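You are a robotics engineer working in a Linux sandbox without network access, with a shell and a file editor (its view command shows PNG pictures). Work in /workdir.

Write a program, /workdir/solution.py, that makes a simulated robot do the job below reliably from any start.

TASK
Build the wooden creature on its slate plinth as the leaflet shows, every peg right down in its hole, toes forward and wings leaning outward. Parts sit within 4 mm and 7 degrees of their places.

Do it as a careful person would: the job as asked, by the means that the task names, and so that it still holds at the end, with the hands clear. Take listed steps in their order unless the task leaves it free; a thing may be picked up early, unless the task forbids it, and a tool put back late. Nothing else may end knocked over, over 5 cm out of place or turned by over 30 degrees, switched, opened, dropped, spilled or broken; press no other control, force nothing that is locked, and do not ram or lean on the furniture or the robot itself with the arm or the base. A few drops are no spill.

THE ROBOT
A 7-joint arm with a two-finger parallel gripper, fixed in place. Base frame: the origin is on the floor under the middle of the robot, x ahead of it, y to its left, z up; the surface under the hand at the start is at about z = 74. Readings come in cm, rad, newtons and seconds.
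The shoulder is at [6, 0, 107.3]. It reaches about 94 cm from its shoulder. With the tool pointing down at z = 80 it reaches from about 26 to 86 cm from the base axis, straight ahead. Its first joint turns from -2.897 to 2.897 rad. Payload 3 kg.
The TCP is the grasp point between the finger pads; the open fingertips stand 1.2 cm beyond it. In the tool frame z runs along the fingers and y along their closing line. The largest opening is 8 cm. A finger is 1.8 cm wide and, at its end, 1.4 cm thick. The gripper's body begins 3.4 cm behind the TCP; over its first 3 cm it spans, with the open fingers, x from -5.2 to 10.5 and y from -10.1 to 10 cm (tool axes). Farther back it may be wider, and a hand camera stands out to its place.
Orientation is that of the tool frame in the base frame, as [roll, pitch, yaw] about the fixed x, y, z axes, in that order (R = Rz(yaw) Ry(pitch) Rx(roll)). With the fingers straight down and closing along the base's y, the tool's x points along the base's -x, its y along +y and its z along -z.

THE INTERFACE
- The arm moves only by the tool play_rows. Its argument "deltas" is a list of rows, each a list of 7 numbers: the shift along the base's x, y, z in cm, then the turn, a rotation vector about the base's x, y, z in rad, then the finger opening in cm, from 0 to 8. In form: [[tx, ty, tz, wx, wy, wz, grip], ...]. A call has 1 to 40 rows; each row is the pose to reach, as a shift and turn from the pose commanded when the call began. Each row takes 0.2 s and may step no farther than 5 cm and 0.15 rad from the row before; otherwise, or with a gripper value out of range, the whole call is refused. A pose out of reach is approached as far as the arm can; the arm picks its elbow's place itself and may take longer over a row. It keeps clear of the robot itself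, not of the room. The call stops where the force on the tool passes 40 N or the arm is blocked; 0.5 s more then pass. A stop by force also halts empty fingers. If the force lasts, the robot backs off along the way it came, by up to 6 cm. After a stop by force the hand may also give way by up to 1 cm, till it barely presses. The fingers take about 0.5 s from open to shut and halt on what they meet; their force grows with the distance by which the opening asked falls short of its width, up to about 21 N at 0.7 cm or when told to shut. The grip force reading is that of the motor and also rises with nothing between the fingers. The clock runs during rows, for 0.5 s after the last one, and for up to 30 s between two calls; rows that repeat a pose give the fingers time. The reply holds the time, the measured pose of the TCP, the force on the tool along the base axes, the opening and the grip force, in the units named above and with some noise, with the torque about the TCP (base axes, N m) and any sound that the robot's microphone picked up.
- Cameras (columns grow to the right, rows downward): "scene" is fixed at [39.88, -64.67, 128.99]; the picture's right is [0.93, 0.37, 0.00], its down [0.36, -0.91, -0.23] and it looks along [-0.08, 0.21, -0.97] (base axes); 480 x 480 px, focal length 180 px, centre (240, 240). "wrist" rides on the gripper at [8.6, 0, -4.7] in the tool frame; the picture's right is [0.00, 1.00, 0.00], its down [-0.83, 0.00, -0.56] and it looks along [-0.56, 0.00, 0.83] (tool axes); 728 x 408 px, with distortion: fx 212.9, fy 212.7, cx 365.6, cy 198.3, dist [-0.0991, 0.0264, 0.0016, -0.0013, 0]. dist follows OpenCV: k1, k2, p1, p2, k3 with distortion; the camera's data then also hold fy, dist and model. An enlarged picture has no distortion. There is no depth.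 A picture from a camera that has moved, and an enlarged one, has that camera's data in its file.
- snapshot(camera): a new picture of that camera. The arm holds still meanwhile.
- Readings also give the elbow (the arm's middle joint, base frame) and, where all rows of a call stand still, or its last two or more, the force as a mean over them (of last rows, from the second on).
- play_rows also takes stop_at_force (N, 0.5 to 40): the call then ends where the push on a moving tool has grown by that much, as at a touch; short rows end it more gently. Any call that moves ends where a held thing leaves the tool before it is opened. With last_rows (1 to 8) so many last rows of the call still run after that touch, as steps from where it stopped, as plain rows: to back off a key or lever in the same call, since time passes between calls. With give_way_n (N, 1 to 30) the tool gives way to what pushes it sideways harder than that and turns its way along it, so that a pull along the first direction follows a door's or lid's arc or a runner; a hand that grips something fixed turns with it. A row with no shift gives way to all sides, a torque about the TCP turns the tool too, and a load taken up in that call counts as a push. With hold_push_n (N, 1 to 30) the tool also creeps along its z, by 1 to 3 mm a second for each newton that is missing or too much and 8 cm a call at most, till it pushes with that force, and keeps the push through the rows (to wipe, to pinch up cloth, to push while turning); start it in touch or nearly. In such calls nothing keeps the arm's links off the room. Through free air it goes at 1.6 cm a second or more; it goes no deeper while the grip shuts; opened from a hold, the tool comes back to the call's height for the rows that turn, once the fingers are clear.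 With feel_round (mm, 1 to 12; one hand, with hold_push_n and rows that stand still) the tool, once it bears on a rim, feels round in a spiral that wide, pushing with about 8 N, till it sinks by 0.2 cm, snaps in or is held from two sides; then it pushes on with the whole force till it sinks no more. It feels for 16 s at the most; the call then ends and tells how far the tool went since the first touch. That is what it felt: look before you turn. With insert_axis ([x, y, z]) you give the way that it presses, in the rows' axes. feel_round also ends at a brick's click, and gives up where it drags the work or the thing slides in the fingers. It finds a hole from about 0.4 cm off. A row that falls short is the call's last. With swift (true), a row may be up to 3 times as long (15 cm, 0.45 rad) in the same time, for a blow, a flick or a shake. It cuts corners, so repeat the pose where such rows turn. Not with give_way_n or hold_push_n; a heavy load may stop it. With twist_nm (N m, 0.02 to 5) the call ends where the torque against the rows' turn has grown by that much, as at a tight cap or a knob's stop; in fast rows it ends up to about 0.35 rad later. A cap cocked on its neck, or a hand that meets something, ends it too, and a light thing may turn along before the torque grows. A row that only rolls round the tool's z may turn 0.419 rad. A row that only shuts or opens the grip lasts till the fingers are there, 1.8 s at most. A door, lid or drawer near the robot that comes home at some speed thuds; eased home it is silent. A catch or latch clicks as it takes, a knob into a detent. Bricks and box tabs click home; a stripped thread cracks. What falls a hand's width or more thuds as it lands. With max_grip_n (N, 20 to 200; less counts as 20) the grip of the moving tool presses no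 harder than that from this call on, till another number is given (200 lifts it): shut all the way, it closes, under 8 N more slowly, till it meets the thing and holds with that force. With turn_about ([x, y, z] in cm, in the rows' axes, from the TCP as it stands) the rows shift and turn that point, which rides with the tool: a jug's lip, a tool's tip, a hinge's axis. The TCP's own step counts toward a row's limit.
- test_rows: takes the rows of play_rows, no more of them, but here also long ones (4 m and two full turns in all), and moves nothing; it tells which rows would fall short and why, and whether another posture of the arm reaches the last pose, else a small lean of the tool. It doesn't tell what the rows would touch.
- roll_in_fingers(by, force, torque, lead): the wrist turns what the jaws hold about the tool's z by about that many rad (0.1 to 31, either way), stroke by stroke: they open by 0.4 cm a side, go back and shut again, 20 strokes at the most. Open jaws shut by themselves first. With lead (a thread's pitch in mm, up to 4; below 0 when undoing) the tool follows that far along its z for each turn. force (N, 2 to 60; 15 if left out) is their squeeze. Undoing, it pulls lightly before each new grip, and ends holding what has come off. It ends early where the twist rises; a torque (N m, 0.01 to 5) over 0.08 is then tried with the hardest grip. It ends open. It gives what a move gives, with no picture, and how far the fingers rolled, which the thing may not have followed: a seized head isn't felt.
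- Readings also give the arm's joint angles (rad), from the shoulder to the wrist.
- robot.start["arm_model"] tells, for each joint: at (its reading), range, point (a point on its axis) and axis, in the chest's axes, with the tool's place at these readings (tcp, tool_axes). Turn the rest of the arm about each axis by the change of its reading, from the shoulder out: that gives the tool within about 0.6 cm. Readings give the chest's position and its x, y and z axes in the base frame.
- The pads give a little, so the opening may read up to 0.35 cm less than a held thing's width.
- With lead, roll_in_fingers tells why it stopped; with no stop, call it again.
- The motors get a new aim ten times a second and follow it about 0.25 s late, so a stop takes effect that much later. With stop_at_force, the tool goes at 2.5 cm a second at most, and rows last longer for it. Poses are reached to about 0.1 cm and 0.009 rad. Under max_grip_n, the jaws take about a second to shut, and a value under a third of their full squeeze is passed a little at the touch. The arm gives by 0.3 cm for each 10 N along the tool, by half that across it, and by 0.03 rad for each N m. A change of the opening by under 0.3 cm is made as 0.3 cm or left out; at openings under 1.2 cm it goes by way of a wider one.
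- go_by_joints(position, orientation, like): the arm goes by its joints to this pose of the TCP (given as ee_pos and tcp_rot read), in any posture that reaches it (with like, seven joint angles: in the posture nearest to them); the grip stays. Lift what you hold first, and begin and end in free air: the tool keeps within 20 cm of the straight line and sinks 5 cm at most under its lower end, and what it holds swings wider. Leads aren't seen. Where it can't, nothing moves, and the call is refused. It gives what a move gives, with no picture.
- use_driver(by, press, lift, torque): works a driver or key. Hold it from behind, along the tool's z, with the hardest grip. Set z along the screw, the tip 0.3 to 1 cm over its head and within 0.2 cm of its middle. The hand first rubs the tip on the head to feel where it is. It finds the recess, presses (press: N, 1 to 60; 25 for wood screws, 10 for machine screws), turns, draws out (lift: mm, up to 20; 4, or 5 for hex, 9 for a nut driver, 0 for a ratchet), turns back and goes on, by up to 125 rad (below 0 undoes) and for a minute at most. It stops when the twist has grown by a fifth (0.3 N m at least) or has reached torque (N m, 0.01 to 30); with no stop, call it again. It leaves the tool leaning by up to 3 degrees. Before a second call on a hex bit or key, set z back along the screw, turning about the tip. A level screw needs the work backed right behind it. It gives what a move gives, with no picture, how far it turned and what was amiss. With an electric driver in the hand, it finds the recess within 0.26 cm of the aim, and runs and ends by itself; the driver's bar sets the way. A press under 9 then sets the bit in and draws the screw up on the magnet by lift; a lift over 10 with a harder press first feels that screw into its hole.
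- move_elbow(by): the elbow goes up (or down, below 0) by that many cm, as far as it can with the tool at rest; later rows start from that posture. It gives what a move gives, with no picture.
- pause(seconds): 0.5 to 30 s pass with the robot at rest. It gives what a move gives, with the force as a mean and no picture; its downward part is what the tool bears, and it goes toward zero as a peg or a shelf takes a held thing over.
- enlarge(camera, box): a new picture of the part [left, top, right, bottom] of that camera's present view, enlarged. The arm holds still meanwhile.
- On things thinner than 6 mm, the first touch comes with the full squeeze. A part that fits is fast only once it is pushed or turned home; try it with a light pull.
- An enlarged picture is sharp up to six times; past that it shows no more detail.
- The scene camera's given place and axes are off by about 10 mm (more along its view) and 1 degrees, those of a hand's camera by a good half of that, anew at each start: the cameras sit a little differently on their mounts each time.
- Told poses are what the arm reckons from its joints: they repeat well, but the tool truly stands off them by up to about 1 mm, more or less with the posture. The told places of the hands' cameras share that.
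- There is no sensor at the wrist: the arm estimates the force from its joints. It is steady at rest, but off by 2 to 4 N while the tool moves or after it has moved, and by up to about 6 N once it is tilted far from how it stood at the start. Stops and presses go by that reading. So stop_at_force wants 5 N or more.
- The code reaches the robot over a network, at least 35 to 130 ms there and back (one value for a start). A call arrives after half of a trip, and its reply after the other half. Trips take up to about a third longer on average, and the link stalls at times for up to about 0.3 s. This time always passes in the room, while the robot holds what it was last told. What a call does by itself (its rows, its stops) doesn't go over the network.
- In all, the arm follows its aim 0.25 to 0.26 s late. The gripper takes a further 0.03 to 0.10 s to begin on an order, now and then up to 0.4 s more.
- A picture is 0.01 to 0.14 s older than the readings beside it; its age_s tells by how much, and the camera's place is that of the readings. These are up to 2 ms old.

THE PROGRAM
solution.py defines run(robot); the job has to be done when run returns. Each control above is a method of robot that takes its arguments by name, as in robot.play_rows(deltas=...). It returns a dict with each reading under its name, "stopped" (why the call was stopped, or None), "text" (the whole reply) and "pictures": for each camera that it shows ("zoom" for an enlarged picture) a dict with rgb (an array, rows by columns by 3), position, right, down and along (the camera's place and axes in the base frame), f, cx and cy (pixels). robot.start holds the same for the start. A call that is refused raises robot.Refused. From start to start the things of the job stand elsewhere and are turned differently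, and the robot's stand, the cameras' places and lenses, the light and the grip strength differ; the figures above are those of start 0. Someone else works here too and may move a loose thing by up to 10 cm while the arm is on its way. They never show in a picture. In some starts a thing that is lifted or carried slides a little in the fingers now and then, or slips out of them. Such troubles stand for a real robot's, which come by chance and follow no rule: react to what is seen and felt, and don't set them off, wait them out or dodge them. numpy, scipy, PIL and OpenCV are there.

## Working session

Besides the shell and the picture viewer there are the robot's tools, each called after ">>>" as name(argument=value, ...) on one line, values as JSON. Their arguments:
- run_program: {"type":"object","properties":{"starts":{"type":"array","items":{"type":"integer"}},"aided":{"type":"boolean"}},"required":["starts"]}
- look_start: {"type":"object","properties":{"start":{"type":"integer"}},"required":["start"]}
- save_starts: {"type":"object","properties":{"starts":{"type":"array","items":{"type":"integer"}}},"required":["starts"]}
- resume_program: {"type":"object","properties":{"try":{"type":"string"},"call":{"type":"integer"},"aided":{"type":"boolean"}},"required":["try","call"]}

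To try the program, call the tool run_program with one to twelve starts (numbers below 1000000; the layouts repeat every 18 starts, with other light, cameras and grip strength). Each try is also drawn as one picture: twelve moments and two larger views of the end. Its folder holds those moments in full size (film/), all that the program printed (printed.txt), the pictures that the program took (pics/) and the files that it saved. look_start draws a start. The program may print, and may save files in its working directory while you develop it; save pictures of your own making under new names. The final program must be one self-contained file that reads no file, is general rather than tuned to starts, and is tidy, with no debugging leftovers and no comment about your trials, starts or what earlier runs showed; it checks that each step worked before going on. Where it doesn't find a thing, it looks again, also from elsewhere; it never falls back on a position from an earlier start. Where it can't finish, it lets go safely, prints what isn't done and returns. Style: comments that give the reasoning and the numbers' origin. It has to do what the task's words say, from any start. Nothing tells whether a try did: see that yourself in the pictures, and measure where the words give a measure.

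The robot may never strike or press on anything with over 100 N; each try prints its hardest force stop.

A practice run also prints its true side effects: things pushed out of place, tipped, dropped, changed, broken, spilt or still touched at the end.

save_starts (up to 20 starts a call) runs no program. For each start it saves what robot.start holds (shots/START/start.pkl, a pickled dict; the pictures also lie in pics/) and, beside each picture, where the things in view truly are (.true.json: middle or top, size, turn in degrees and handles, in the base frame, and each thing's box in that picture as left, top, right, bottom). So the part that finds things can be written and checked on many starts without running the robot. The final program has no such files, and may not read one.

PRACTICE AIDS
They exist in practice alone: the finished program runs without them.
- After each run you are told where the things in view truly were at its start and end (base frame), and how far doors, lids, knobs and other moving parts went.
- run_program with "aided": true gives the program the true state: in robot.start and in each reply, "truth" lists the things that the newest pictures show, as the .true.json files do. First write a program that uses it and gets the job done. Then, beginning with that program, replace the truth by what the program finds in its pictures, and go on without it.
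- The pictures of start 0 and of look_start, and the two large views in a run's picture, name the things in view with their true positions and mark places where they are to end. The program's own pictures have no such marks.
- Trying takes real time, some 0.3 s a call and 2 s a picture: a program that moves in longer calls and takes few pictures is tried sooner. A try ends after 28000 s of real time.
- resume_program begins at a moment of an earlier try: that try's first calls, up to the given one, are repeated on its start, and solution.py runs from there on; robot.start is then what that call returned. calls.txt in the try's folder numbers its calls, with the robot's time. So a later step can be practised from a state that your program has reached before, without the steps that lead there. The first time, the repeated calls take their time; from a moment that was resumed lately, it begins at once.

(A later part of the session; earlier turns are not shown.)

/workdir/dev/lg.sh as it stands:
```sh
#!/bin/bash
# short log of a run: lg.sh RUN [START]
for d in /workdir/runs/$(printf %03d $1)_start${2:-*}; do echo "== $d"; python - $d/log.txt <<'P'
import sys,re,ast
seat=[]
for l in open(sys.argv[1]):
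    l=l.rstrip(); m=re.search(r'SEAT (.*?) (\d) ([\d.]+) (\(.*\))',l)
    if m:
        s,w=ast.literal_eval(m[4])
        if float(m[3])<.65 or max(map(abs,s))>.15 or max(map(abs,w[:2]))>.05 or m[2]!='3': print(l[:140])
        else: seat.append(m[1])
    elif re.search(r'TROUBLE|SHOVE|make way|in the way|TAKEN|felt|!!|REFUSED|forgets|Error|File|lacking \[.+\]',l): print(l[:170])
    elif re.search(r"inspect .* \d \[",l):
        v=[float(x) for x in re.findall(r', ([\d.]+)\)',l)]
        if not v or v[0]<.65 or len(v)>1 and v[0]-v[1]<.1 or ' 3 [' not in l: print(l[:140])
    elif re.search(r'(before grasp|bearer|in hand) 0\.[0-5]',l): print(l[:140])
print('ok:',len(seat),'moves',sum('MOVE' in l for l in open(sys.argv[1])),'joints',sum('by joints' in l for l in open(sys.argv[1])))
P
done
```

>>> run_program(starts=[75,79,81,83,84,86])

```text
start 75: the program ran to its end; ended at 1564 s after 1157 calls; force stops 1, the hardest at 40 N; side effects: none; picture: runs/039_start75/film.png
truly, at the start (base frame, cm): slim front leg middle [67.7, -4.1, 75.3], turned 49.0 degrees; slim front leg middle [70.9, 30.9, 75.3], turned 29.0 degrees; big hind leg middle [74.8, 9.9, 78.0], turned -25.0 degrees; big hind leg middle [80.1, -15.8, 78.0], turned -43.0 degrees; creature body middle [56.0, -13.6, 77.1], turned -90.0 degrees; creature neck middle [70.7, 23.5, 75.8], turned -2.0 degrees; plumed tail middle [75.0, -8.8, 79.7], turned -90.0 degrees; red crest middle [65.0, -25.1, 77.1], turned -90.0 degrees; orange crest middle [56.0, -25.6, 76.6], turned -90.0 degrees; left wing middle [76.0, -2.6, 74.9], turned -138.0 degrees; right wing middle [64.1, 34.8, 75.7], turned 0.0 degrees; yellow ruff middle [56.0, 32.5, 75.9], turned -90.0 degrees; creature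 head middle [44.1, 33.5, 75.7], turned -77.0 degrees; cream horn middle [60.8, 27.7, 75.3], turned -61.0 degrees; slate plinth middle [58.5, 7.0, 75.9], turned -90.0 degrees; model parts board middle [66.0, 7.0, 75.2], turned -90.0 degrees
truly, at the end (base frame, cm): big hind leg middle [57.0, 3.6, 79.4], turned -90.0 degrees; creature body middle [58.5, 6.9, 84.3], turned -90.0 degrees; plumed tail middle [58.5, -0.7, 90.0], turned -90.0 degrees; red crest middle [58.5, 6.2, 87.5], turned -90.0 degrees; orange crest middle [58.5, 4.1, 87.0], turned -90.0 degrees; left wing middle [55.7, 6.3, 89.8], turned -90.0 degrees; right wing middle [61.3, 6.3, 89.8], turned -90.0 degrees; yellow ruff middle [58.5, 12.9, 90.4], turned 0.0 degrees; creature head middle [58.5, 14.4, 92.4], turned -90.0 degrees; cream horn middle [59.5, 12.7, 95.3], turned -20.0 degrees; cream horn middle [57.4, 12.7, 95.3], turned 158.0 degrees; slate plinth middle [58.5, 7.0, 75.9], turned -90.0 degrees; model parts board middle [66.0, 7.0, 75.2], turned -90.0 degrees; creature leaflet middle [93.5, 12.0, 87.3], turned -90.0 degrees
Setback: the front leg slipped out of the fingers
Setback: the hand was jolted as it closed on the left wing
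The creature is built.
wall 1620 cpu 192 MB 357

start 79: the program ran to its end; ended at 1276 s after 948 calls; force stops 0; side effects: none; picture: runs/039_start79/film.png
truly, at the start (base frame, cm): slim front leg middle [75.9, -10.3, 75.3], turned -74.0 degrees; slim front leg middle [70.7, 27.4, 75.3], turned 85.0 degrees; big hind leg middle [68.8, -25.7, 78.0], turned 88.0 degrees; big hind leg middle [70.7, -2.7, 78.0], turned -100.0 degrees; creature body middle [56.0, -28.5, 77.1], turned -90.0 degrees; creature neck middle [79.0, 10.4, 75.8], turned 5.0 degrees; plumed tail middle [75.0, -23.8, 79.7], turned -90.0 degrees; red crest middle [65.0, -40.1, 77.1], turned -90.0 degrees; orange crest middle [56.0, -40.5, 76.6], turned -90.0 degrees; left wing middle [69.9, -32.4, 74.9], turned 9.0 degrees; right wing middle [68.4, 12.5, 74.9], turned -126.0 degrees; yellow ruff middle [56.0, 17.5, 75.9], turned -90.0 degrees; creature head middle [45.6, 22.1, 75.7], turned 9.0 degrees; cream horn middle [45.7, 29.9, 74.7], turned 96.0 degrees; cream horn middle [64.0, 31.3, 74.7], turned 89.0 degrees; slate plinth middle [58.5, -8.0, 75.9], turned -90.0 degrees
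truly, at the end (base frame, cm): slim front leg middle [57.0, -3.9, 79.4], turned -90.0 degrees; big hind leg middle [57.0, -11.5, 79.4], turned -90.0 degrees; creature body middle [58.5, -8.1, 84.3], turned -90.0 degrees; plumed tail middle [58.6, -15.7, 90.0], turned -90.0 degrees; red crest middle [58.6, -8.8, 87.5], turned -90.0 degrees; orange crest middle [58.5, -10.9, 87.0], turned -90.0 degrees; left wing middle [55.7, -8.8, 89.8], turned -90.0 degrees; right wing middle [61.4, -8.7, 89.8], turned -90.0 degrees; yellow ruff middle [58.5, -2.1, 90.4], turned -90.0 degrees; creature head middle [58.5, -0.7, 92.4], turned -90.0 degrees; cream horn middle [59.6, -2.4, 95.3], turned -38.0 degrees; cream horn middle [57.5, -2.4, 95.3], turned 38.0 degrees; slate plinth middle [58.5, -8.0, 75.9], turned -90.0 degrees; model parts board middle [66.0, -8.0, 75.2], turned -90.0 degrees; creature leaflet middle [93.1, -3.1, 87.3], turned -91.0 degrees
The creature is built.
wall 1342 cpu 155 MB 328

start 81: the program ran to its end; ended at 1487 s after 1117 calls; force stops 1, the hardest at 40 N; side effects: none; picture: runs/039_start81/film.png
truly, at the start (base frame, cm): slim front leg middle [68.7, 11.1, 75.3], turned 72.0 degrees; slim front leg middle [67.5, 22.0, 75.3], turned 116.0 degrees; big hind leg middle [76.5, 4.9, 78.0], turned 96.0 degrees; big hind leg middle [69.8, -18.4, 78.0], turned 97.0 degrees; creature body middle [56.0, -18.6, 77.1], turned -90.0 degrees; creature neck middle [80.2, 18.2, 75.8], turned -5.0 degrees; plumed tail middle [75.0, -13.8, 79.7], turned -90.0 degrees; red crest middle [65.0, -30.1, 77.1], turned -90.0 degrees; orange crest middle [56.0, -30.6, 76.6], turned -90.0 degrees; left wing middle [74.6, -28.0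, 76.5], turned -66.0 degrees; right wing middle [70.4, 29.2, 75.9], turned 116.0 degrees; yellow ruff middle [56.0, 27.5, 75.9], turned -90.0 degrees; creature head middle [41.4, 25.2, 75.7], turned -15.0 degrees; cream horn middle [56.7, 16.2, 75.3], turned 14.0 degrees; cream horn middle [65.4, 37.0, 75.3], turned -103.0 degrees; slate plinth middle [58.5, 2.0, 75.9], turned -90.0 degrees
truly, at the end (base frame, cm): big hind leg middle [57.1, -1.3, 79.4], turned -90.0 degrees; creature body middle [58.6, 2.0, 84.3], turned -90.0 degrees; creature neck middle [58.6, 7.1, 88.5], turned -90.0 degrees; plumed tail middle [58.7, -5.6, 90.0], turned -90.0 degrees; red crest middle [58.6, 1.3, 87.5], turned -91.0 degrees; orange crest middle [58.7, -0.8, 87.0], turned -90.0 degrees; left wing middle [55.8, 1.3, 89.8], turned -90.0 degrees; right wing middle [61.5, 1.4, 89.8], turned -90.0 degrees; yellow ruff middle [58.6, 8.0, 90.4], turned -90.0 degrees; creature head middle [58.6, 9.5, 92.4], turned -90.0 degrees; cream horn middle [57.5, 7.8, 95.3], turned 41.0 degrees; cream horn middle [59.6, 7.8, 95.3], turned 94.0 degrees; slate plinth middle [58.6, 2.1, 75.9], turned -90.0 degrees; model parts board middle [66.1, 2.1, 75.2], turned -90.0 degrees; creature leaflet middle [93.5, 7.0, 87.3], turned -90.0 degrees
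Setback: the left wing did not come up freely
Setback: the arm was stopped on its way (stopped in row 4: the held thing left the tool; the commanded pose is now the measured one)
Setback: the head is no longer where it was
Setback: the arm was stopped on its way (stopped in row 14: the held thing left the tool; the commanded pose is now the measured one)
The creature is built.
wall 1613 cpu 229 MB 364

start 83: the program ran to its end; ended at 1254 s after 1006 calls; force stops 0; side effects: none; picture: runs/039_start83/film.png
truly, at the start (base frame, cm): slim front leg middle [71.4, -3.9, 75.3], turned -171.0 degrees; slim front leg middle [68.8, 36.7, 74.7], turned -100.0 degrees; big hind leg middle [69.7, 2.1, 78.0], turned -124.0 degrees; big hind leg middle [77.8, 0.4, 78.0], turned 44.0 degrees; creature body middle [56.0, -23.5, 77.1], turned -90.0 degrees; creature neck middle [72.6, 16.1, 75.8], turned -18.0 degrees; plumed tail middle [75.0, -18.8, 79.7], turned -90.0 degrees; red crest middle [65.0, -35.1, 77.1], turned -90.0 degrees; orange crest middle [56.0, -35.6, 76.6], turned -90.0 degrees; left wing middle [72.1, -30.1, 76.1], turned -107.0 degrees; right wing middle [77.5, 25.2, 75.1], turned 150.0 degrees; yellow ruff middle [56.0, 22.5, 75.9], turned -90.0 degrees; creature head middle [49.7, 35.4, 76.1], turned -82.0 degrees; cream horn middle [59.1, 28.0, 75.3], turned 141.0 degrees; cream horn middle [70.9, 26.9, 75.3], turned -134.0 degrees; slate plinth middle [58.5, -3.0, 75.9], turned -90.0 degrees
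truly, at the end (base frame, cm): slim front leg middle [57.0, 1.1, 79.4], turned -90.0 degrees; big hind leg middle [57.0, -6.4, 79.4], turned -90.0 degrees; creature body middle [58.5, -3.1, 84.3], turned -90.0 degrees; plumed tail middle [58.4, -10.7, 90.0], turned -90.0 degrees; red crest middle [58.5, -3.8, 87.5], turned -90.0 degrees; orange crest middle [58.5, -5.9, 87.0], turned -90.0 degrees; left wing middle [55.6, -3.7, 89.8], turned -90.0 degrees; right wing middle [61.3, -3.7, 89.8], turned -90.0 degrees; yellow ruff middle [58.5, 3.0, 90.4], turned 0.0 degrees; creature head middle [58.4, 4.4, 92.4], turned -90.0 degrees; cream horn middle [57.4, 2.7, 95.3], turned 38.0 degrees; cream horn middle [59.5, 2.7, 95.3], turned -25.0 degrees; slate plinth middle [58.5, -3.0, 75.9], turned -90.0 degrees; model parts board middle [66.0, -3.0, 75.2], turned -90.0 degrees; creature leaflet middle [93.5, 2.0, 87.3], turned -90.0 degrees
The creature is built.
wall 1317 cpu 159 MB 344

start 84: the program ran to its end; ended at 1208 s after 933 calls; force stops 0; side effects: none; picture: runs/039_start84/film.png
truly, at the start (base frame, cm): slim front leg middle [69.9, -20.3, 75.3], turned 20.0 degrees; slim front leg middle [75.8, 21.1, 75.3], turned 65.0 degrees; big hind leg middle [78.8, 1.6, 78.0], turned -37.0 degrees; big hind leg middle [67.4, -2.8, 78.0], turned -19.0 degrees; creature body middle [56.0, -23.6, 77.1], turned -90.0 degrees; creature neck middle [69.4, 30.3, 75.8], turned 175.0 degrees; plumed tail middle [75.0, -18.8, 79.7], turned -90.0 degrees; red crest middle [65.0, -35.1, 77.1], turned -90.0 degrees; orange crest middle [56.0, -35.6, 76.6], turned -90.0 degrees; left wing middle [70.9, -32.3, 74.9], turned 22.0 degrees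; right wing middle [79.7, 34.5, 75.3], turned -129.0 degrees; yellow ruff middle [56.0, 22.5, 75.9], turned -90.0 degrees; creature head middle [59.3, 15.4, 76.3], turned -12.0 degrees; cream horn middle [34.6, 13.2, 74.7], turned 126.0 degrees; slate plinth middle [58.5, -3.0, 75.9], turned -90.0 degrees; model parts board middle [66.0, -3.0, 75.2], turned -90.0 degrees
truly, at the end (base frame, cm): big hind leg middle [57.0, -6.5, 79.4], turned -90.0 degrees; creature body middle [58.6, -3.0, 84.3], turned -90.0 degrees; plumed tail middle [58.6, -10.7, 90.0], turned -90.0 degrees; red crest middle [58.5, -3.7, 87.5], turned -90.0 degrees; orange crest middle [58.6, -5.9, 87.0], turned -90.0 degrees; left wing middle [55.7, -3.8, 89.8], turned -90.0 degrees; right wing middle [61.4, -3.7, 89.8], turned -90.0 degrees; yellow ruff middle [58.6, 3.0, 90.4], turned -90.0 degrees; creature head middle [58.5, 4.5, 92.4], turned -90.0 degrees; cream horn middle [57.5, 2.8, 95.3], turned 10.0 degrees; cream horn middle [59.6, 2.8, 95.3], turned -50.0 degrees; slate plinth middle [58.5, -3.0, 75.9], turned -90.0 degrees; model parts board middle [66.0, -3.0, 75.2], turned -90.0 degrees; creature leaflet middle [93.5, 2.0, 87.3], turned -90.0 degrees
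The creature is built.
wall 1294 cpu 132 MB 331

start 86: the program ran to its end; ended at 1282 s after 940 calls; force stops 0; side effects: none; picture: runs/039_start86/film.png
truly, at the start (base frame, cm): slim front leg middle [79.8, -2.8, 75.3], turned -100.0 degrees; slim front leg middle [66.8, 24.1, 75.3], turned -100.0 degrees; big hind leg middle [74.1, 6.1, 78.0], turned -166.0 degrees; big hind leg middle [72.9, -0.5, 78.0], turned -54.0 degrees; creature body middle [56.0, -13.6, 77.1], turned -90.0 degrees; creature neck middle [61.7, 27.7, 75.8], turned 89.0 degrees; plumed tail middle [75.0, -8.8, 79.7], turned -90.0 degrees; red crest middle [65.0, -25.1, 77.1], turned -90.0 degrees; left wing middle [66.7, -10.1, 75.8], turned 28.0 degrees; right wing middle [80.4, 28.3, 75.3], turned 173.0 degrees; yellow ruff middle [56.0, 32.5, 75.9], turned -90.0 degrees; creature head middle [54.1, 22.0, 76.3], turned -114.0 degrees; cream horn middle [51.9, 45.8, 75.0], turned -5.0 degrees; cream horn middle [79.7, 36.0, 75.3], turned 2.0 degrees; folded red t-shirt middle [60.0, -46.5, 77.1], turned -89.0 degrees; folded red t-shirt middle [61.0, -46.1, 75.0], turned -91.0 degrees
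truly, at the end (base frame, cm): big hind leg middle [60.0, 3.6, 79.4], turned -90.0 degrees; big hind leg middle [57.0, 3.6, 79.4], turned -90.0 degrees; creature body middle [58.4, 7.0, 84.3], turned -90.0 degrees; creature neck middle [58.4, 12.1, 88.5], turned -90.0 degrees; plumed tail middle [58.4, -0.7, 90.0], turned -90.0 degrees; red crest middle [58.4, 6.2, 87.5], turned -90.0 degrees; orange crest middle [58.5, 4.2, 87.0], turned -90.0 degrees; left wing middle [55.6, 6.4, 89.8], turned -90.0 degrees; right wing middle [61.3, 6.3, 89.8], turned -90.0 degrees; yellow ruff middle [58.4, 13.0, 90.4], turned -90.0 degrees; creature head middle [58.4, 14.5, 92.4], turned -90.0 degrees; cream horn middle [59.4, 12.8, 95.3], turned -137.0 degrees; cream horn middle [57.3, 12.8, 95.3], turned 40.0 degrees; slate plinth middle [58.5, 7.0, 75.9], turned -90.0 degrees; model parts board middle [66.0, 7.0, 75.2], turned -90.0 degrees; creature leaflet middle [93.5, 12.0, 87.3], turned -90.0 degrees
Setback: the body is no longer where it was
The creature is built.
wall 1380 cpu 155 MB 341
```

```bash
cd /workdir && dev/lg.sh 39 | grep -v "in hand\|TAKEN"; for s in 75 83 84; do grep -A3 "inspect.*ruff" runs/039_start$s/log.txt | grep -v elbow | cut -c1-150; done; grep -B7 "jolted" runs/039_start75/log.txt | grep -v elbow| cut -c1-150;  grep -B9 "come up freely" runs/039_start81/log.txt | grep -v elbow| cut -c1-150; grep -B24 "leg slipped" runs/039_start75/log.txt | grep -v elbow| cut -c1-130; grep -n "RUFF" dev/src/*.py | cut -c1-220
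```

```text
== /workdir/runs/039_start75
[128]   felt ([-0.12, 0.18, 0.57], [0.007, 0.002, 0.022]) [-2.  -0.4  9.9]
[139]   felt ([0.22, -0.5, -0.91], [0.015, 0.006, 0.006]) [-2.2 -2.4  1.9] stopped in row 2: it sank and bears again, or is held from two sides; the commanded pose is now
[139] TROUBLE the front leg slipped out of the fingers
[322]   felt ([0.07, -0.2, 0.69], [-0.0, 0.004, 0.018]) [ 1.2 -0.6  9.6]
[713] TROUBLE the hand was jolted as it closed on the left wing
[734]   forgets left wing [76.  -2.6 74.9]
ok: 15 moves 25 joints 8
== /workdir/runs/039_start79
[877]   before grasp 0.51 ([0.01, 0.01, 0.02], [0.004, -0.005, -0.0])
ok: 15 moves 21 joints 8
== /workdir/runs/039_start81
[229]   felt ([-0.01, 0.03, 0.03], [0.002, -0.002, -0.002]) [0.4 0.5 1.2] stopped in row 2: the force on the tool passed its limit at 40 N (the readings are from after th
[359]   felt ([-0.1, 0.08, 0.15], [-0.005, 0.002, -0.046]) [ 1.7 -0.2  7.9]
[578]   felt ([-0.1, -0.13, 0.08], [0.011, 0.001, -0.013]) [2.9 0.4 0. ] stopped in row 2: it sank and bears again, or is held from two sides; the commanded pose is now t
[605] TROUBLE the left wing did not come up freely
[698] TROUBLE the arm was stopped on its way (stopped in row 4: the held thing left the tool; the commanded pose is now the measured one)
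[797] SEAT right wing 3 0.89 ([0.06, -0.19, 0.04], [0.025, -0.004, -0.003])
[842] SEAT ruff 3 0.96 ([-0.01, -0.2, 0.01], [0.002, 0.003, -0.004])
[857]   before grasp 0.0 ([-0.01, -0.0, -0.0], [0.0, -0.001, 0.001])
[857] TROUBLE the head is no longer where it was
[871]   forgets head [41.4 25.1 75.7]
[923] SEAT head 3 0.94 ([0.17, -0.13, -0.02], [0.0, 0.033, -0.007])
[952]     !! heard: thud
[952] TROUBLE the arm was stopped on its way (stopped in row 14: the held thing left the tool; the commanded pose is now the measured one)
ok: 12 moves 25 joints 8
== /workdir/runs/039_start83
[152]   before grasp 0.5 ([0.01, 0.0, -0.0], [-0.002, 0.005, 0.002])
ok: 15 moves 22 joints 9
== /workdir/runs/039_start84
[608]   felt ([0.11, 0.02, -0.07], [0.015, -0.036, 0.042]) [2.3 0.  9.7]
[829] SEAT head 3 0.98 ([0.16, 0.03, -0.03], [0.01, 0.034, -0.012])
ok: 14 moves 20 joints 5
== /workdir/runs/039_start86
[187]   felt ([-0.07, -0.24, 0.4], [0.001, -0.005, 0.046]) [1.6 0.5 6.6]
[321]   before grasp 0.15 ([-0.05, 0.06, -0.02], [0.006, 0.015, -0.004])
[321] TROUBLE the body is no longer where it was
[336]   forgets body [ 56.  -13.6  77.1]
ok: 15 moves 21 joints 5
[947] inspect [56.  32.5 76. ] 3 [('ruff', 0.99)]
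[947]   moved by ([0.03, 0.02, -0.08], [0.014, 0.001, -0.005]) [55.99 32.52 75.96]
[947] MOVE ruff 3.3 p0 w5.2 g0.6 t8/7 c0.1/0.1 neck
[951]   before grasp 0.98 ([0.01, 0.01, -0.0], [0.002, -0.0, 0.001])
[796] inspect [56.  22.4 75.8] 3 [('ruff', 0.98)]
[796]   moved by ([0.0, 0.04, 0.04], [-0.007, -0.004, -1.569]) [56.   22.41 75.88]
[796] MOVE ruff 3.3 p0 w5.2 g0.5 t0/0 c0.2/0.1 neck
[800]   before grasp 0.99 ([-0.03, -0.0, 0.02], [0.003, -0.0, 0.001])
[751] inspect [56.1 22.6 75.9] 3 [('ruff', 0.99)]
[751]   moved by ([-0.05, 0.06, 0.05], [-0.006, 0.002, -0.0]) [56.   22.54 75.93]
[751] MOVE ruff 3.3 p0 w5.2 g0.6 t0/0 c0.1/0.1 neck
[703] inspect [76.1 -2.6 74.9] 3 [('left wing', 0.91), ('right wing', 0.66)]
[703]   moved by ([-0.04, 0.03, 0.03], [-0.003, 0.003, 0.007]) [76.04 -2.57 74.89]
[703] MOVE left wing 15.0 p-1 w4.9 g2.0 t11/14 c0.4/0.1 table
[709]   before grasp 0.97 ([0.02, -0.02, -0.02], [0.003, -0.001, 0.004])
[712]   at grasp ([-0.03, 0.01, 0.0], [0.008, 0.001, 0.001]) [ 0.2 -1.9  0.3]
[713]   shut 0.0 4.9 [-1.6 -3.1 -0.3]
[713] TROUBLE the hand was jolted as it closed on the left wing
[593] inspect [ 76.1 -23.   79.6] 3 [('left wing', 0.81), ('right wing', 0.09)]
[593]   moved by ([0.08, -0.02, 0.07], [-0.041, 0.01, 0.012]) [ 76.16 -23.11  79.6 ]
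[593] MOVE left wing 5.1 p1 w0.6 g1.6 t28/27 c0.6/0.4 body
[598]   before grasp 0.91 ([-0.03, 0.11, -0.02], [0.013, -0.002, -0.024])
[600]   at grasp ([-0.02, 0.0, 0.02], [0.006, -0.003, -0.003]) [ 0.3 -0.3  0.5]
[601]   shut 0.58 0.58 [-1.6 -0.3  1. ]
[604]   opened 2.38 [ 0.1 -1.1  0.7]
[605] TROUBLE the left wing did not come up freely
[99]   moved by ([0.01, -0.05, -0.0], [0.004, 0.008, -0.009]) [32.73 40.9  74.77]
[99] MOVE front leg 8.4 p0 w2.4 g1.9 t30/60 c0.4/0.8 holder
[106]   before grasp 0.84 ([-0.04, 0.02, 0.03], [-0.004, 0.017, 0.004])
[112]   at grasp ([0.06, -0.05, -0.1], [-0.004, -0.005, 0.002]) [-1.  -0.8 -1.2]
[113]   shut 2.28 2.37 [-0.9 -1.1 -1.2]
[115]   in hand 0.67 ([0.05, -0.01, 0.03], [0.004, -0.001, -0.004]) 2.28
[115]   slid? 0.76 ([-0.04, -0.0, 0.07], [0.01, 0.072, -0.0]) 
[121]   in hand 0.75 ([0.01, 0.02, 0.01], [0.0, 0.002, 0.0]) 2.28
[121]   slid? 0.9 ([0.04, 0.03, 0.09], [0.001, 0.066, -0.006]) TAKEN
[121]   bearer 0.64 ([0.03, -0.01, 0.0], [-0.0, -0.0, 0.001])
[126]   over hole ([-0.04, -0.0, 1.47], [-0.004, -0.001, -0.004]) [-1.5  0.1  3. ]
[127]   down ([-0.0, -0.06, 1.19], [0.0, -0.002, -0.005]) [-0.7 -0.1  2.9] stopped in row 10: the force o
[128]   felt ([-0.12, 0.18, 0.57], [0.007, 0.002, 0.022]) [-2.  -0.4  9.9] 
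[129]   in hand 0.59 ([0.02, -0.02, -0.01], [-0.002, 0.004, -0.001]) 2.24
[129]   slid? 0.8 ([-0.01, 0.0, -0.61], [-0.0, 0.008, 0.004]) 
[129]   seen ([-0.14, 0.21, 0.6], [0.012, -0.0, 0.021])
[132]   in hand 0.59 ([0.03, -0.01, 0.01], [0.001, 0.003, 0.004]) 2.24
[132]   slid? 0.79 ([0.01, 0.03, -0.55], [0.003, 0.006, 0.006]) 
[132]   bearer: hidden
[137]   over hole ([0.03, -0.01, 1.45], [-0.0, 0.005, 0.007]) [-1.5 -0.2  0.7]
[138]   down ([0.02, -0.06, 0.67], [-0.001, 0.004, 0.006]) [-1.3 -1.1  3.1] stopped in row 13: the force o
[139]   felt ([0.22, -0.5, -0.91], [0.015, 0.006, 0.006]) [-2.2 -2.4  1.9] stopped in row 2: it sank and bears again, or is held f
[139] TROUBLE the front leg slipped out of the fingers
dev/src/20_models.py:113:RUFF = part(Shape("ruff", "yellow").loft([ruff_ring(0), ruff_ring(0.8)]).hole(rectangle(1.06, 1.06, 0.8)), (-EZ,),
dev/src/20_models.py:132:    [(RUFF, NECK, (1.6, 0, 3.2))],
dev/src/20_models.py:138:UNDER = {BODY: (FRONT_LEG, HIND_LEG), HEAD: (RUFF,)}        # what else a part rests on
dev/src/20_models.py:159:        ((RUFF,), (2.6, 2.6, 0.9), ((25.5, 2.5),))) for x, y in places]
dev/src/60_workshop.py:13:    return T @ pose(2 * shape.middle, turn(np.pi * EX)) if shape is RUFF and down[2] > 0 else T
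dev/src/70_routes.py:42:        turns = {HORN: 1, RUFF: 1, FRONT_LEG: 4}.get(shape, 2)
dev/src/90_run.py:30:        spins = (0, -1, 1) if thing.shape is RUFF and not thing.into else (0,)
dev/src/90_run.py:52:        straight = np.linalg.norm(lean[:2]) < 0.1 and (abs(lean[2]) < 0.2 or thing.shape in (HORN, RUFF))
```

```bash
cd /workdir; ls; wc -l dev/src/*.py; cat dev/build.sh; grep -n "def " dev/src/60_workshop.py dev/src/70_routes.py dev/src/80_handling.py dev/src/90_run.py
```

```text
dev
pics
runs
shots
solution.py
start0
   268 dev/src/10_geometry.py
   186 dev/src/20_models.py
   472 dev/src/30_vision.py
   404 dev/src/40_planning.py
   302 dev/src/50_arm.py
   294 dev/src/60_workshop.py
   223 dev/src/70_routes.py
   206 dev/src/80_handling.py
   242 dev/src/90_run.py
  2597 total
#!/bin/bash
# build.sh [final|extra.py]
cd /workdir
if [ "$1" = final ]; then cat dev/src/*.py | grep -v '# DEV$' | cat -s | python -c "
import sys,re; s=sys.stdin.read(); s=re.sub(r'\n+(?=(class |def |# -----|@))(?<!\n\n\n)',lambda m:'\n\n\n' if len(m.group(0))>1 else m.group(0),s); s=re.sub(r'(# -{20,} .*)\n+',r'\1\n\n',s); sys.stdout.write(s)" > solution.py
else cat dev/src/*.py dev/recorder.py > solution.py; [ -n "$1" ] && cat "$1" >> solution.py; fi
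python -c "import ast;ast.parse(open('solution.py').read())" && wc -l solution.py
dev/src/60_workshop.py:3:def usual(shape, T):
dev/src/60_workshop.py:8:def plainest(shape, T):
dev/src/60_workshop.py:19:    def __init__(self, robot):
dev/src/60_workshop.py:24:    def set_board(self, board):
dev/src/60_workshop.py:29:    def move_board(self, change):
dev/src/60_workshop.py:38:    def creature(self):
dev/src/60_workshop.py:41:    def creature_middle(self):
dev/src/60_workshop.py:45:    def things(self, without=None):
dev/src/60_workshop.py:48:    def heights(self, without=None):
dev/src/60_workshop.py:51:    def floor(self, points):
dev/src/60_workshop.py:58:    def unexplored(self):
dev/src/60_workshop.py:62:    def board_views(self):
dev/src/60_workshop.py:70:    def find_plinth(self):
dev/src/60_workshop.py:106:    def displace(self, thing, change):
dev/src/60_workshop.py:111:    def follow(self):
dev/src/60_workshop.py:126:    def wide_views(self, targets, azimuth=0.0):
dev/src/60_workshop.py:136:    def survey_views(self, azimuth=0.0):
dev/src/60_workshop.py:141:    def close_views(self, target, field, count=3):
dev/src/60_workshop.py:155:    def spots(self, view, colour, known):
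dev/src/60_workshop.py:166:    def recognise(self, shapes, spot, views, others, hints=(), within=0):
dev/src/60_workshop.py:171:        def merit(view):
dev/src/60_workshop.py:199:    def refit(self, guess, views, others, reaches):
dev/src/60_workshop.py:213:    def examine(self, shapes, spot, field, others, hints=()):
dev/src/60_workshop.py:226:    def lacking(self, parts):
dev/src/60_workshop.py:232:    def wanted(self, colours):
dev/src/60_workshop.py:235:    def take_stock(self, views, colour):
dev/src/60_workshop.py:259:    def update(self, views):
dev/src/60_workshop.py:273:    def search_views(self, lost):
dev/src/60_workshop.py:280:    def search(self, lost=None):
dev/src/70_routes.py:12:    def __init__(self, shop):
dev/src/70_routes.py:16:    def start(self, thing, heights, grasps=None):
dev/src/70_routes.py:27:    def rough_start(self, thing, heights):
dev/src/70_routes.py:31:    def ease(self, thing, heights):
dev/src/70_routes.py:33:        def least(here):
dev/src/70_routes.py:39:    def holders(self, thing, heights):
dev/src/70_routes.py:49:    def free_spot(self, thing, heights):
dev/src/70_routes.py:65:    def laid(self, shape, down, spot, height, heights):
dev/src/70_routes.py:72:    def table(self, thing, heights):
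dev/src/70_routes.py:90:    def rough_move(self, shape, here, onward, heights, best):
dev/src/70_routes.py:102:    def plan(self, thing, goal, bearer, heights, now=None, holders=True):
dev/src/70_routes.py:125:    def in_the_way_of(self, thing):
dev/src/70_routes.py:130:        def without(some):
dev/src/70_routes.py:142:    def finger_stands(self, thing):
dev/src/70_routes.py:157:    def strokes(self, thing, around):
dev/src/70_routes.py:191:    def stroke(self, thing):
dev/src/70_routes.py:199:    def first_of(self, seats, loose):
dev/src/70_routes.py:210:        def costs(seat, before):
dev/src/80_handling.py:5:def offset(T, goal):
dev/src/80_handling.py:11:def show(T, goal): return np.round(offset(T, goal)[0], 2).tolist(), np.round(offset(T, goal)[1], 3).tolist()  # DEV
dev/src/80_handling.py:17:    def __init__(self, shop, thing, move):
dev/src/80_handling.py:23:    def holds(self):
dev/src/80_handling.py:26:    def widest(self, tool, width):
dev/src/80_handling.py:34:    def backed_off(self, tool, opening):
dev/src/80_handling.py:41:    def take(self, views):
dev/src/80_handling.py:84:    def look(self, centre=None, field=0.0):
dev/src/80_handling.py:122:    def tool_for(self, T):
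dev/src/80_handling.py:125:    def aim(self, goal, bearer):
dev/src/80_handling.py:148:    def set_in(self):
dev/src/80_handling.py:152:        def height():
dev/src/80_handling.py:180:    def set_down(self):
dev/src/80_handling.py:190:    def put_away(self, spot):
dev/src/80_handling.py:200:    def let_go(self):
dev/src/90_run.py:5:def log(*a): print(f"[{len(REC.log) if 'REC' in globals() else 0}]", *a, file=LOG, flush=True)  # DEV
dev/src/90_run.py:10:    def __init__(self, shop):
dev/src/90_run.py:14:    def open_seats(self):
dev/src/90_run.py:19:    def goal(self, seat):
dev/src/90_run.py:25:    def inspect(self, thing):
dev/src/90_run.py:42:    def check_seat(self, thing, seat):
dev/src/90_run.py:55:    def move(self, thing, views, move):
dev/src/90_run.py:64:    def shove(self, thing, stroke):
dev/src/90_run.py:76:    def uncover(self, thing, move, neighbours=True):
dev/src/90_run.py:91:    def install(self, thing, seat):
dev/src/90_run.py:108:    def foresee(self, thing):
dev/src/90_run.py:119:    def set_aside(self, thing, for_another=False):
dev/src/90_run.py:128:    def make_way(self, thing):
dev/src/90_run.py:137:    def free_hand(self):
dev/src/90_run.py:156:    def review(self):
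dev/src/90_run.py:169:    def next_job(self):
dev/src/90_run.py:184:    def build(self):
dev/src/90_run.py:219:    def withdraw(self):
dev/src/90_run.py:233:def snapshot(b): "REC" in globals() and REC.snapshot(b)  # DEV
dev/src/90_run.py:234:def run(robot):
```

```bash
cd /workdir; cat dev/src/60_workshop.py
```

```text
# ---------------------------------------------------------------------------- what is where

def usual(shape, T):
    """Where two poses look alike, these parts are more likely to be upright."""
    return 0.85 if shape in (BODY, HEAD, TAIL, RED_CREST, ORANGE_CREST) and T[2, 2] < 0.8 else 1.0


def plainest(shape, T):
    """Of the poses in which a horn or the ruff is just the same, the one nearest to the way its model lies."""
    down = -T[2, :3]
    if shape is HORN:
        return T @ pose(R=turn((np.arctan2(*down[1::-1]) - np.arctan2(*shape.rests[0][1::-1])) * EZ))
    return T @ pose(2 * shape.middle, turn(np.pi * EX)) if shape is RUFF and down[2] > 0 else T


class Workshop:
    """The robot's picture of the board and the parts, kept up to date by looking."""

    def __init__(self, robot):
        self.arm = Arm(robot)
        self.camera = Camera(self.arm)
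        self.parts, self.calibrated, self.shaken = [], False, False

    def set_board(self, board):
        self.board, self.holders, self.surroundings = board, board_fittings(board), Thing(SURROUNDINGS, board)
        self.plinth = Thing(PLINTH, shifted(board, PLINTH_HEIGHT * EZ))
        self.move_board(np.eye(4))

    def move_board(self, change):
        """Notes that the board has moved, with its holders and what stands in them."""
        self.board = change @ self.board
        for holder, moved in zip(self.holders, board_fittings(self.board)):
            holder.T = moved.T
        for part in self.parts:
            part.T = change @ part.T if part.into in self.holders else part.T
        self.furniture = Heights(self.board, [Thing(BOARD, self.board), self.surroundings, *self.holders])

    def creature(self):
        return [self.plinth, *(part for part in self.parts if part.seat)]

    def creature_middle(self):
        corners = np.vstack([carry(thing.T, thing.shape.corners) for thing in self.creature()])
        return (corners.min(0) + corners.max(0)) / 2

    def things(self, without=None):
        return [thing for thing in (self.plinth, *self.holders, *self.parts) if thing is not without]

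    def heights(self, without=None):
        return self.furniture.plus([thing for thing in (self.plinth, *self.parts) if thing is not without])

    def floor(self, points):
        """The height of table, mat or plinth under these places."""
        x, y, _ = carry(inverse(self.board), points).T
        on_mat = (x > BOARD_X[0]) & (x < BOARD_X[1]) & (y > BOARD_Y[0]) & (y < BOARD_Y[1])
        on_plinth = np.all(np.abs(carry(inverse(self.plinth.T), points)[..., :2]) < (8.5, 4.8), axis=-1)
        return np.where(on_plinth, MAT + PLINTH_HEIGHT, np.where(on_mat, MAT, TABLE))

    def unexplored(self):
        """Until the parts are found, the tallest one (the tail in its holder) may be anywhere."""
        return self.heights().plus([Thing(Shape("parts", "any").box((-50, 50), (-30, 40), (0, 10.5)).done(10.0), self.board)])

    def board_views(self):
        """Wide pictures, first the one at hand, then from high up all around."""
        yield View(self.arm.robot.start["pictures"]["scene"])
        for azimuth in (0, -0.7, 0.7, -1.4, 1.4):
            self.arm.move(shifted(self.arm.T, (115 - self.arm.T[2, 3]) * EZ), 4)
            self.arm.move(pose(Kinematics.SHOULDER + 48 * level(azimuth) + 8 * EZ, turn(azimuth * EZ) @ DOWN), 4)
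            yield View(self.arm.robot.snapshot(camera="wrist")["pictures"]["wrist"])

    def find_plinth(self):
        """Finds the board, then calibrates the wrist camera on the plinth's edges and holes."""
        for wide in self.board_views():
            board, score = find_board(wide)
            if score < 0.7:
                continue
            self.set_board(board)
            target, heights = self.plinth.T[:3, 3], self.unexplored()
            view = self.camera.look(target, slanting(radial(target), 0.2), 26, 13, heights)
            plinth, score = find_plinth(view, self.plinth.T, 6) if view else (None, 0)
            if score > 0.12:
                break
        else:
            raise Trouble("the plinth is not to be seen")
        mat = view.project(carry(plinth, np.stack(np.broadcast_arrays(
            np.arange(-18, 18.0)[:, None], np.arange(-14, -6.0), -PLINTH_HEIGHT), -1)))[0]
        self.camera.grey = np.median(view.sample(mat, view.raw)[view.shows(mat)], 0)
        view.balance(self.camera.grey)
        self.set_board(shifted(plinth, -PLINTH_HEIGHT * EZ))
        views, target = [], plinth[:3, 3]
        # Sideways steps show how the camera is turned, turns of the hand where it sits: (yaw, pitch, azimuth, tilt).
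        for yaw, pitch, azimuth, tilt in ((0, 0, 1.2, 0.6), (0, 0, -1.2, 0.6), (0, -0.3, 0, 0.85), (1.5, 0, 1.5, 0.3),
                                          (1.5, 0.5, 0, 0.3), (-1.5, 0.4, -1.5, 0), (-1.5, -0.25, -1.5, 0.7), (0, 0, 0, 0.4)):
            if view:
                near, score = find_plinth(view, plinth, 2)
                near, agree = fit(PLINTH, near, [view], spread=(1, 1, 1, 0.02, 0.02, 0.1))
                if agree > 0.4:
                    views.append((view, inverse(view.T) @ near))
                    self.camera.mount, plinth = calibrate(views, plinth, self.camera.mount)
            R = turn((radial(target) + yaw) * EZ) @ turn(pitch * EY) @ DOWN
            view = self.camera.look(target, slanting(radial(target) + azimuth, tilt), 17, 9, heights, [R])
        if len(views) < 4:
            raise Trouble("the camera could not be calibrated")
        self.set_board(shifted(plinth, -PLINTH_HEIGHT * EZ))
        self.calibrated = True

    def displace(self, thing, change):
        """Notes that a holder or a piece of the creature has moved; the creature does so as a whole, with its plinth."""
        for moved in [thing] if thing.takes else self.creature():
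            moved.T = change @ moved.T

    def follow(self):
        """Finds the creature and the board anew, for both stand loose. If one has slid, the parts may have, too."""
        target = self.plinth.T[:3, 3]
        views = [view for azimuth in (0.9, -0.9) for view in [self.camera.look(
            target, slanting(radial(target) + azimuth, 0.4), 38, 20, self.unexplored())] if view]
        for things, others, within in ((self.creature(), [], 10), ([Thing(BOARD, self.board), *self.holders], self.creature(), 6)):
            change = find_slid(things, views, others, within) if views else np.eye(4)
            corners = carry(things[0].T, things[0].shape.corners)
            log("FOLLOW", things[0].shape.name, np.linalg.norm(carry(change, corners) - corners, axis=1).max().round(2))  # DEV
            if np.linalg.norm(carry(change, corners) - corners, axis=1).max() > 0.4:       # less may be the error of far views
                self.shaken = True
                self.displace(self.plinth, change) if things[0] is self.plinth else self.move_board(change)
        if self.shaken:
            self.displace(self.plinth, find_slid(self.creature(), self.close_views(self.creature_middle(), 11), [], 0.6))

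    def wide_views(self, targets, azimuth=0.0):
        """A picture of 15 cm to all sides of each target."""
        heights, views = self.unexplored(), []
        for target in targets:
            tilt = 0.45 if azimuth else 0.35 if np.linalg.norm(target[:2]) > 65 else 0.1
            turns = [turn((heading(self.board) - np.pi / 2) * EZ) @ turn(pitch * EY) @ DOWN for pitch in (0.25, 0)]
            sight = slanting(radial(target) + azimuth, tilt)
            views.append(self.camera.look(target, sight, 28, 15, heights, turns) or self.camera.look(target, sight, 28, 15, heights))
        return [view for view in views if view]

    def survey_views(self, azimuth=0.0):
        """Overlapping pictures of the board and of the table around it."""
        return self.wide_views(carry(self.board, [(x, y, 0) for x, y in (
            (-30, 8), (-30, -15), (0, -15), (30, -15), (30, 8), (15, 24), (-15, 24))]), azimuth)

    def close_views(self, target, field, count=3):
        """Pictures of a place from well apart, out of those that the arm can get."""
        heights, views = self.heights(), []
        sights = [(1.45, 0.55), (0, 0.75), (-1.45, 0.55), (0.7, 0.7), (-0.7, 0.7), (0, 0.2), (2.6, 0.4), (-2.6, 0.4)]
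        if (target - self.arm.T[:3, 3]) @ level(radial(target) + np.pi / 2) < 0:
            sights[0], sights[2] = sights[2], sights[0]
        for azimuth, tilt in sights:
            if len(views) < count:
                views += filter(None, [self.camera.look(target, slanting(radial(target) + azimuth, tilt),
                                                        max(14, 1.7 * field + 3), field, heights)])
        if not views:
            raise Trouble("the camera can't get near enough")
        return views

    def spots(self, view, colour, known):
        """Where the view shows paint of this colour that the known things do not account for."""
        cm = view.f / (view.T[2, 3] - MAT)
        mask = view.mask(colour) * ~view.covered([*known, *view.blockers], int(0.4 * cm))
        mask = cv2.GaussianBlur(mask, (0, 0), 0.45 * cm)
        rows, columns = np.nonzero((mask > 0.4) & (mask >= cv2.dilate(mask, np.ones((int(2.5 * cm) | 1,) * 2))))
        places = view.on_level(np.c_[columns, rows], MAT + 1)
        # The leaflet, the shirt and the books carry pictures of the creature.
        free = (self.furniture.top(places) < MAT + 2.2) & (np.linalg.norm(places - view.T[:3, 3], axis=1) < 48)
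        return thinned(places[free], 1.5)

    def recognise(self, shapes, spot, views, others, hints=(), within=0):
        """For each of the shapes, its best fit near the spot, as (score, Thing); the best first.

        hints are things that may well be there. With within, it may be so far from the spot, and need not lie flat.
        """
        def merit(view):
            pixel, depth = view.project(spot)
            return view.shows(pixel, 2 * view.f / depth) * view.f / depth * unit(view.T[:3, 3] - spot)[2] ** 2

        views = sorted((view for view in views if view.shows(view.project(spot)[0])), key=merit, reverse=True)[:3]
        if not views:
            return []
        floor, perch = float(self.floor(spot)), float(self.furniture.top(spot, -1))
        floors = [floor] + [perch] * (shapes[0] in WINGS and perch > floor + 1)      # a wing may lie on top of a holder
        if within:
            guesses = [(score, Thing(shape, T)) for shape in shapes
                       for score, T in tumbled_guesses(views, shape, spot, within, others, self.furniture.plus(others))]
        else:
            guesses = [(score * usual(shape, T), Thing(shape, T)) for shape in shapes for z in floors
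                       for score, T in lying_guesses(views[0], shape, spot, z)]
        guesses.sort(key=lambda guess: -guess[0])
        hints = [*hints, *(Thing(shape, holder.T, holder) for holder in self.holders for shape in shapes if shape in
                           holder.takes and np.linalg.norm(carry(holder.T, shape.middle)[:2] - spot[:2]) < 6)]
        best = {}
        for k, (promise, guess) in enumerate([(1, hint) for hint in hints] + guesses[:32]):
            so_far = max([0, *(score for score, _ in best.values())])
            if promise < 0.3 or so_far > 0.65 and (k > len(hints) + 6 or promise < guesses[0][0] - 0.2):
                break
            score, thing = self.refit(guess, views, others, (0.7, 0.4, 0.25, 0.15))
            if score > best.get(guess.shape, (0,))[0]:
                best[guess.shape] = score, thing
        return sorted(best.values(), key=lambda b: -b[0])

    def refit(self, guess, views, others, reaches):
        """Fits a loose part; gives the score and the part anew."""
        if guess.into:
            T, agree = fit(guess.shape, guess.T, views, others, reaches, (0.2, 0.2, 0.07, 0.02, 0.02, 0.04), frame=guess.T)
        else:
            T, agree = fit(guess.shape, guess.T, views, others, reaches, (1, 1, 0.7, 0.2, 0.2, 0.3), floor=self.floor)
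        thing, skin = Thing(guess.shape, T, guess.into), carry(T, guess.shape.skin(0.4))
        score = agree * paint_share(guess.shape, T, views, others) * usual(guess.shape, T)
        if not guess.into:      # it neither sinks into things nor floats above them
            gap = min([(skin[:, 2] - self.furniture.top(skin)).min(), *(outside(thing, other).min() for other in others)])
            off = max((self.floor(skin) - skin[:, 2]).max(), gap, 0)
            score /= 1 + off ** 2 + any(overlap(thing, other, -0.1) for other in others)
        return score, thing

    def examine(self, shapes, spot, field, others, hints=()):
        """Looks closely for one of the shapes within field cm of a spot; gives the part, or None, and the views."""
        views = self.close_views(spot, field)
        fits = self.recognise(shapes, spot, views, others, hints)
        if not fits or fits[0][0] < 0.65:
            fits += self.recognise(shapes, spot, views, others, within=max(field - 2, 3))
        log("inspect", spot.round(1), len(views), [(t.shape.name, round(float(s), 2)) for s, t in fits])  # DEV
        score, thing = max(fits, key=lambda f: f[0], default=(0, None))
        if score < 0.5:
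            return None, views
        thing.T = plainest(thing.shape, thing.T)
        return self.refit(thing, views, others, (0.15, 0.1))[1], views

    def lacking(self, parts):
        lacking = list(KIT)
        for thing in parts:
            lacking.remove(thing.shape)
        return lacking

    def wanted(self, colours):
        return [shape for shape in dict.fromkeys(self.lacking(self.parts)) if shape.colour in colours]

    def take_stock(self, views, colour):
        """Adds the lacking parts of a colour that the views show clearly; gives the two likeliest of the other spots."""
        shapes, found, sure, tried = self.wanted([colour]), [], [], []
        for view in views if shapes else ():
            for spot in self.spots(view, colour, self.parts):
                pixel = np.round(view.project(spot)[0]).astype(int)
                if view.covered(sure, 3)[pixel[1], pixel[0]] or any(np.linalg.norm(spot - t) < 1.5 for _, t in tried):
                    continue
                fits = self.recognise(shapes, spot, views, self.things() + sure)
                tried.append((fits[0][0] if fits else 0, spot))
                found += fits
                sure += [thing for score, thing in fits[:1] if score > 0.65]
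        for score, thing in sorted(found, key=lambda f: -f[0]):
            if score > 0.5 and thing.shape in self.lacking(self.parts) and not any(overlap(thing, other) for other in self.parts):
                thing.score = score  # DEV
                log("  finds", thing.shape.name, thing.middle.round(1), round(score, 2)) if score < 0.65 else None  # DEV
                self.parts.append(thing)
        doubtful = []
        for _, spot in sorted(tried, key=lambda t: -t[0]):
            known = [(part.middle, part.shape.radius) for part in self.parts if part.shape.colour == colour]
            if all(np.linalg.norm((spot - place)[:2]) > radius for place, radius in known + [(other, 5) for other in doubtful]):
                doubtful.append(spot)
        return doubtful[:2]

    def update(self, views):
        """Forgets the loose parts that the views don't find in their places, and adds those that they do show.

        Gives the spots that are worth a closer look, with their colours.
        """
        for thing in [thing for thing in self.parts if not thing.seat]:
            others = self.things(without=thing)
            showing = [view for view in views if view.shows(view.project(carry(thing.T, thing.shape.corners))[0]).all()
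                       and in_sight(view, thing.shape, thing.T, others)]
            if showing and self.refit(thing, showing, others, (0.2, 0.15))[0] < 0.45:
                log("  forgets", thing.shape.name, thing.middle.round(1))  # DEV
                self.parts.remove(thing)
        return [(spot, [colour]) for colour in PAINTS for spot in self.take_stock(views, colour)]

    def search_views(self, lost):
        """Sets of pictures: around where a part was lost, then all over, then all over from the sides."""
        if lost and not self.shaken:
            yield [view for azimuth in (1.4, -1.4) for view in self.wide_views([np.r_[lost.middle[:2], MAT]], azimuth)]
        self.shaken = False
        yield from map(self.survey_views, (0, 1.3, -1.3))

    def search(self, lost=None):
        """Looks around until no part is lacking. A part that has fallen may also be caught on the creature."""
        doubts, examined = [(self.creature_middle(), PAINTS)] * bool(self.parts), []
        for views in self.search_views(lost):
            for spot, colours in doubts + self.update(views):
                shapes = self.wanted(colours)
                if shapes and all(np.linalg.norm(spot - other) > 2 for other in examined):
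                    examined.append(spot)
                    field = 11 if colours is PAINTS else max(shape.radius for shape in shapes) + 3
                    with contextlib.suppress(Trouble):      # a spot may be out of the camera's reach
                        hints = [lost] if lost and lost.shape in shapes else []
                        self.parts += filter(None, self.examine(shapes, spot, field, self.things(), hints)[:1])
            if not self.lacking(self.parts):
                break
        log("searched, lacking", [s.name for s in self.lacking(self.parts)])  # DEV
```

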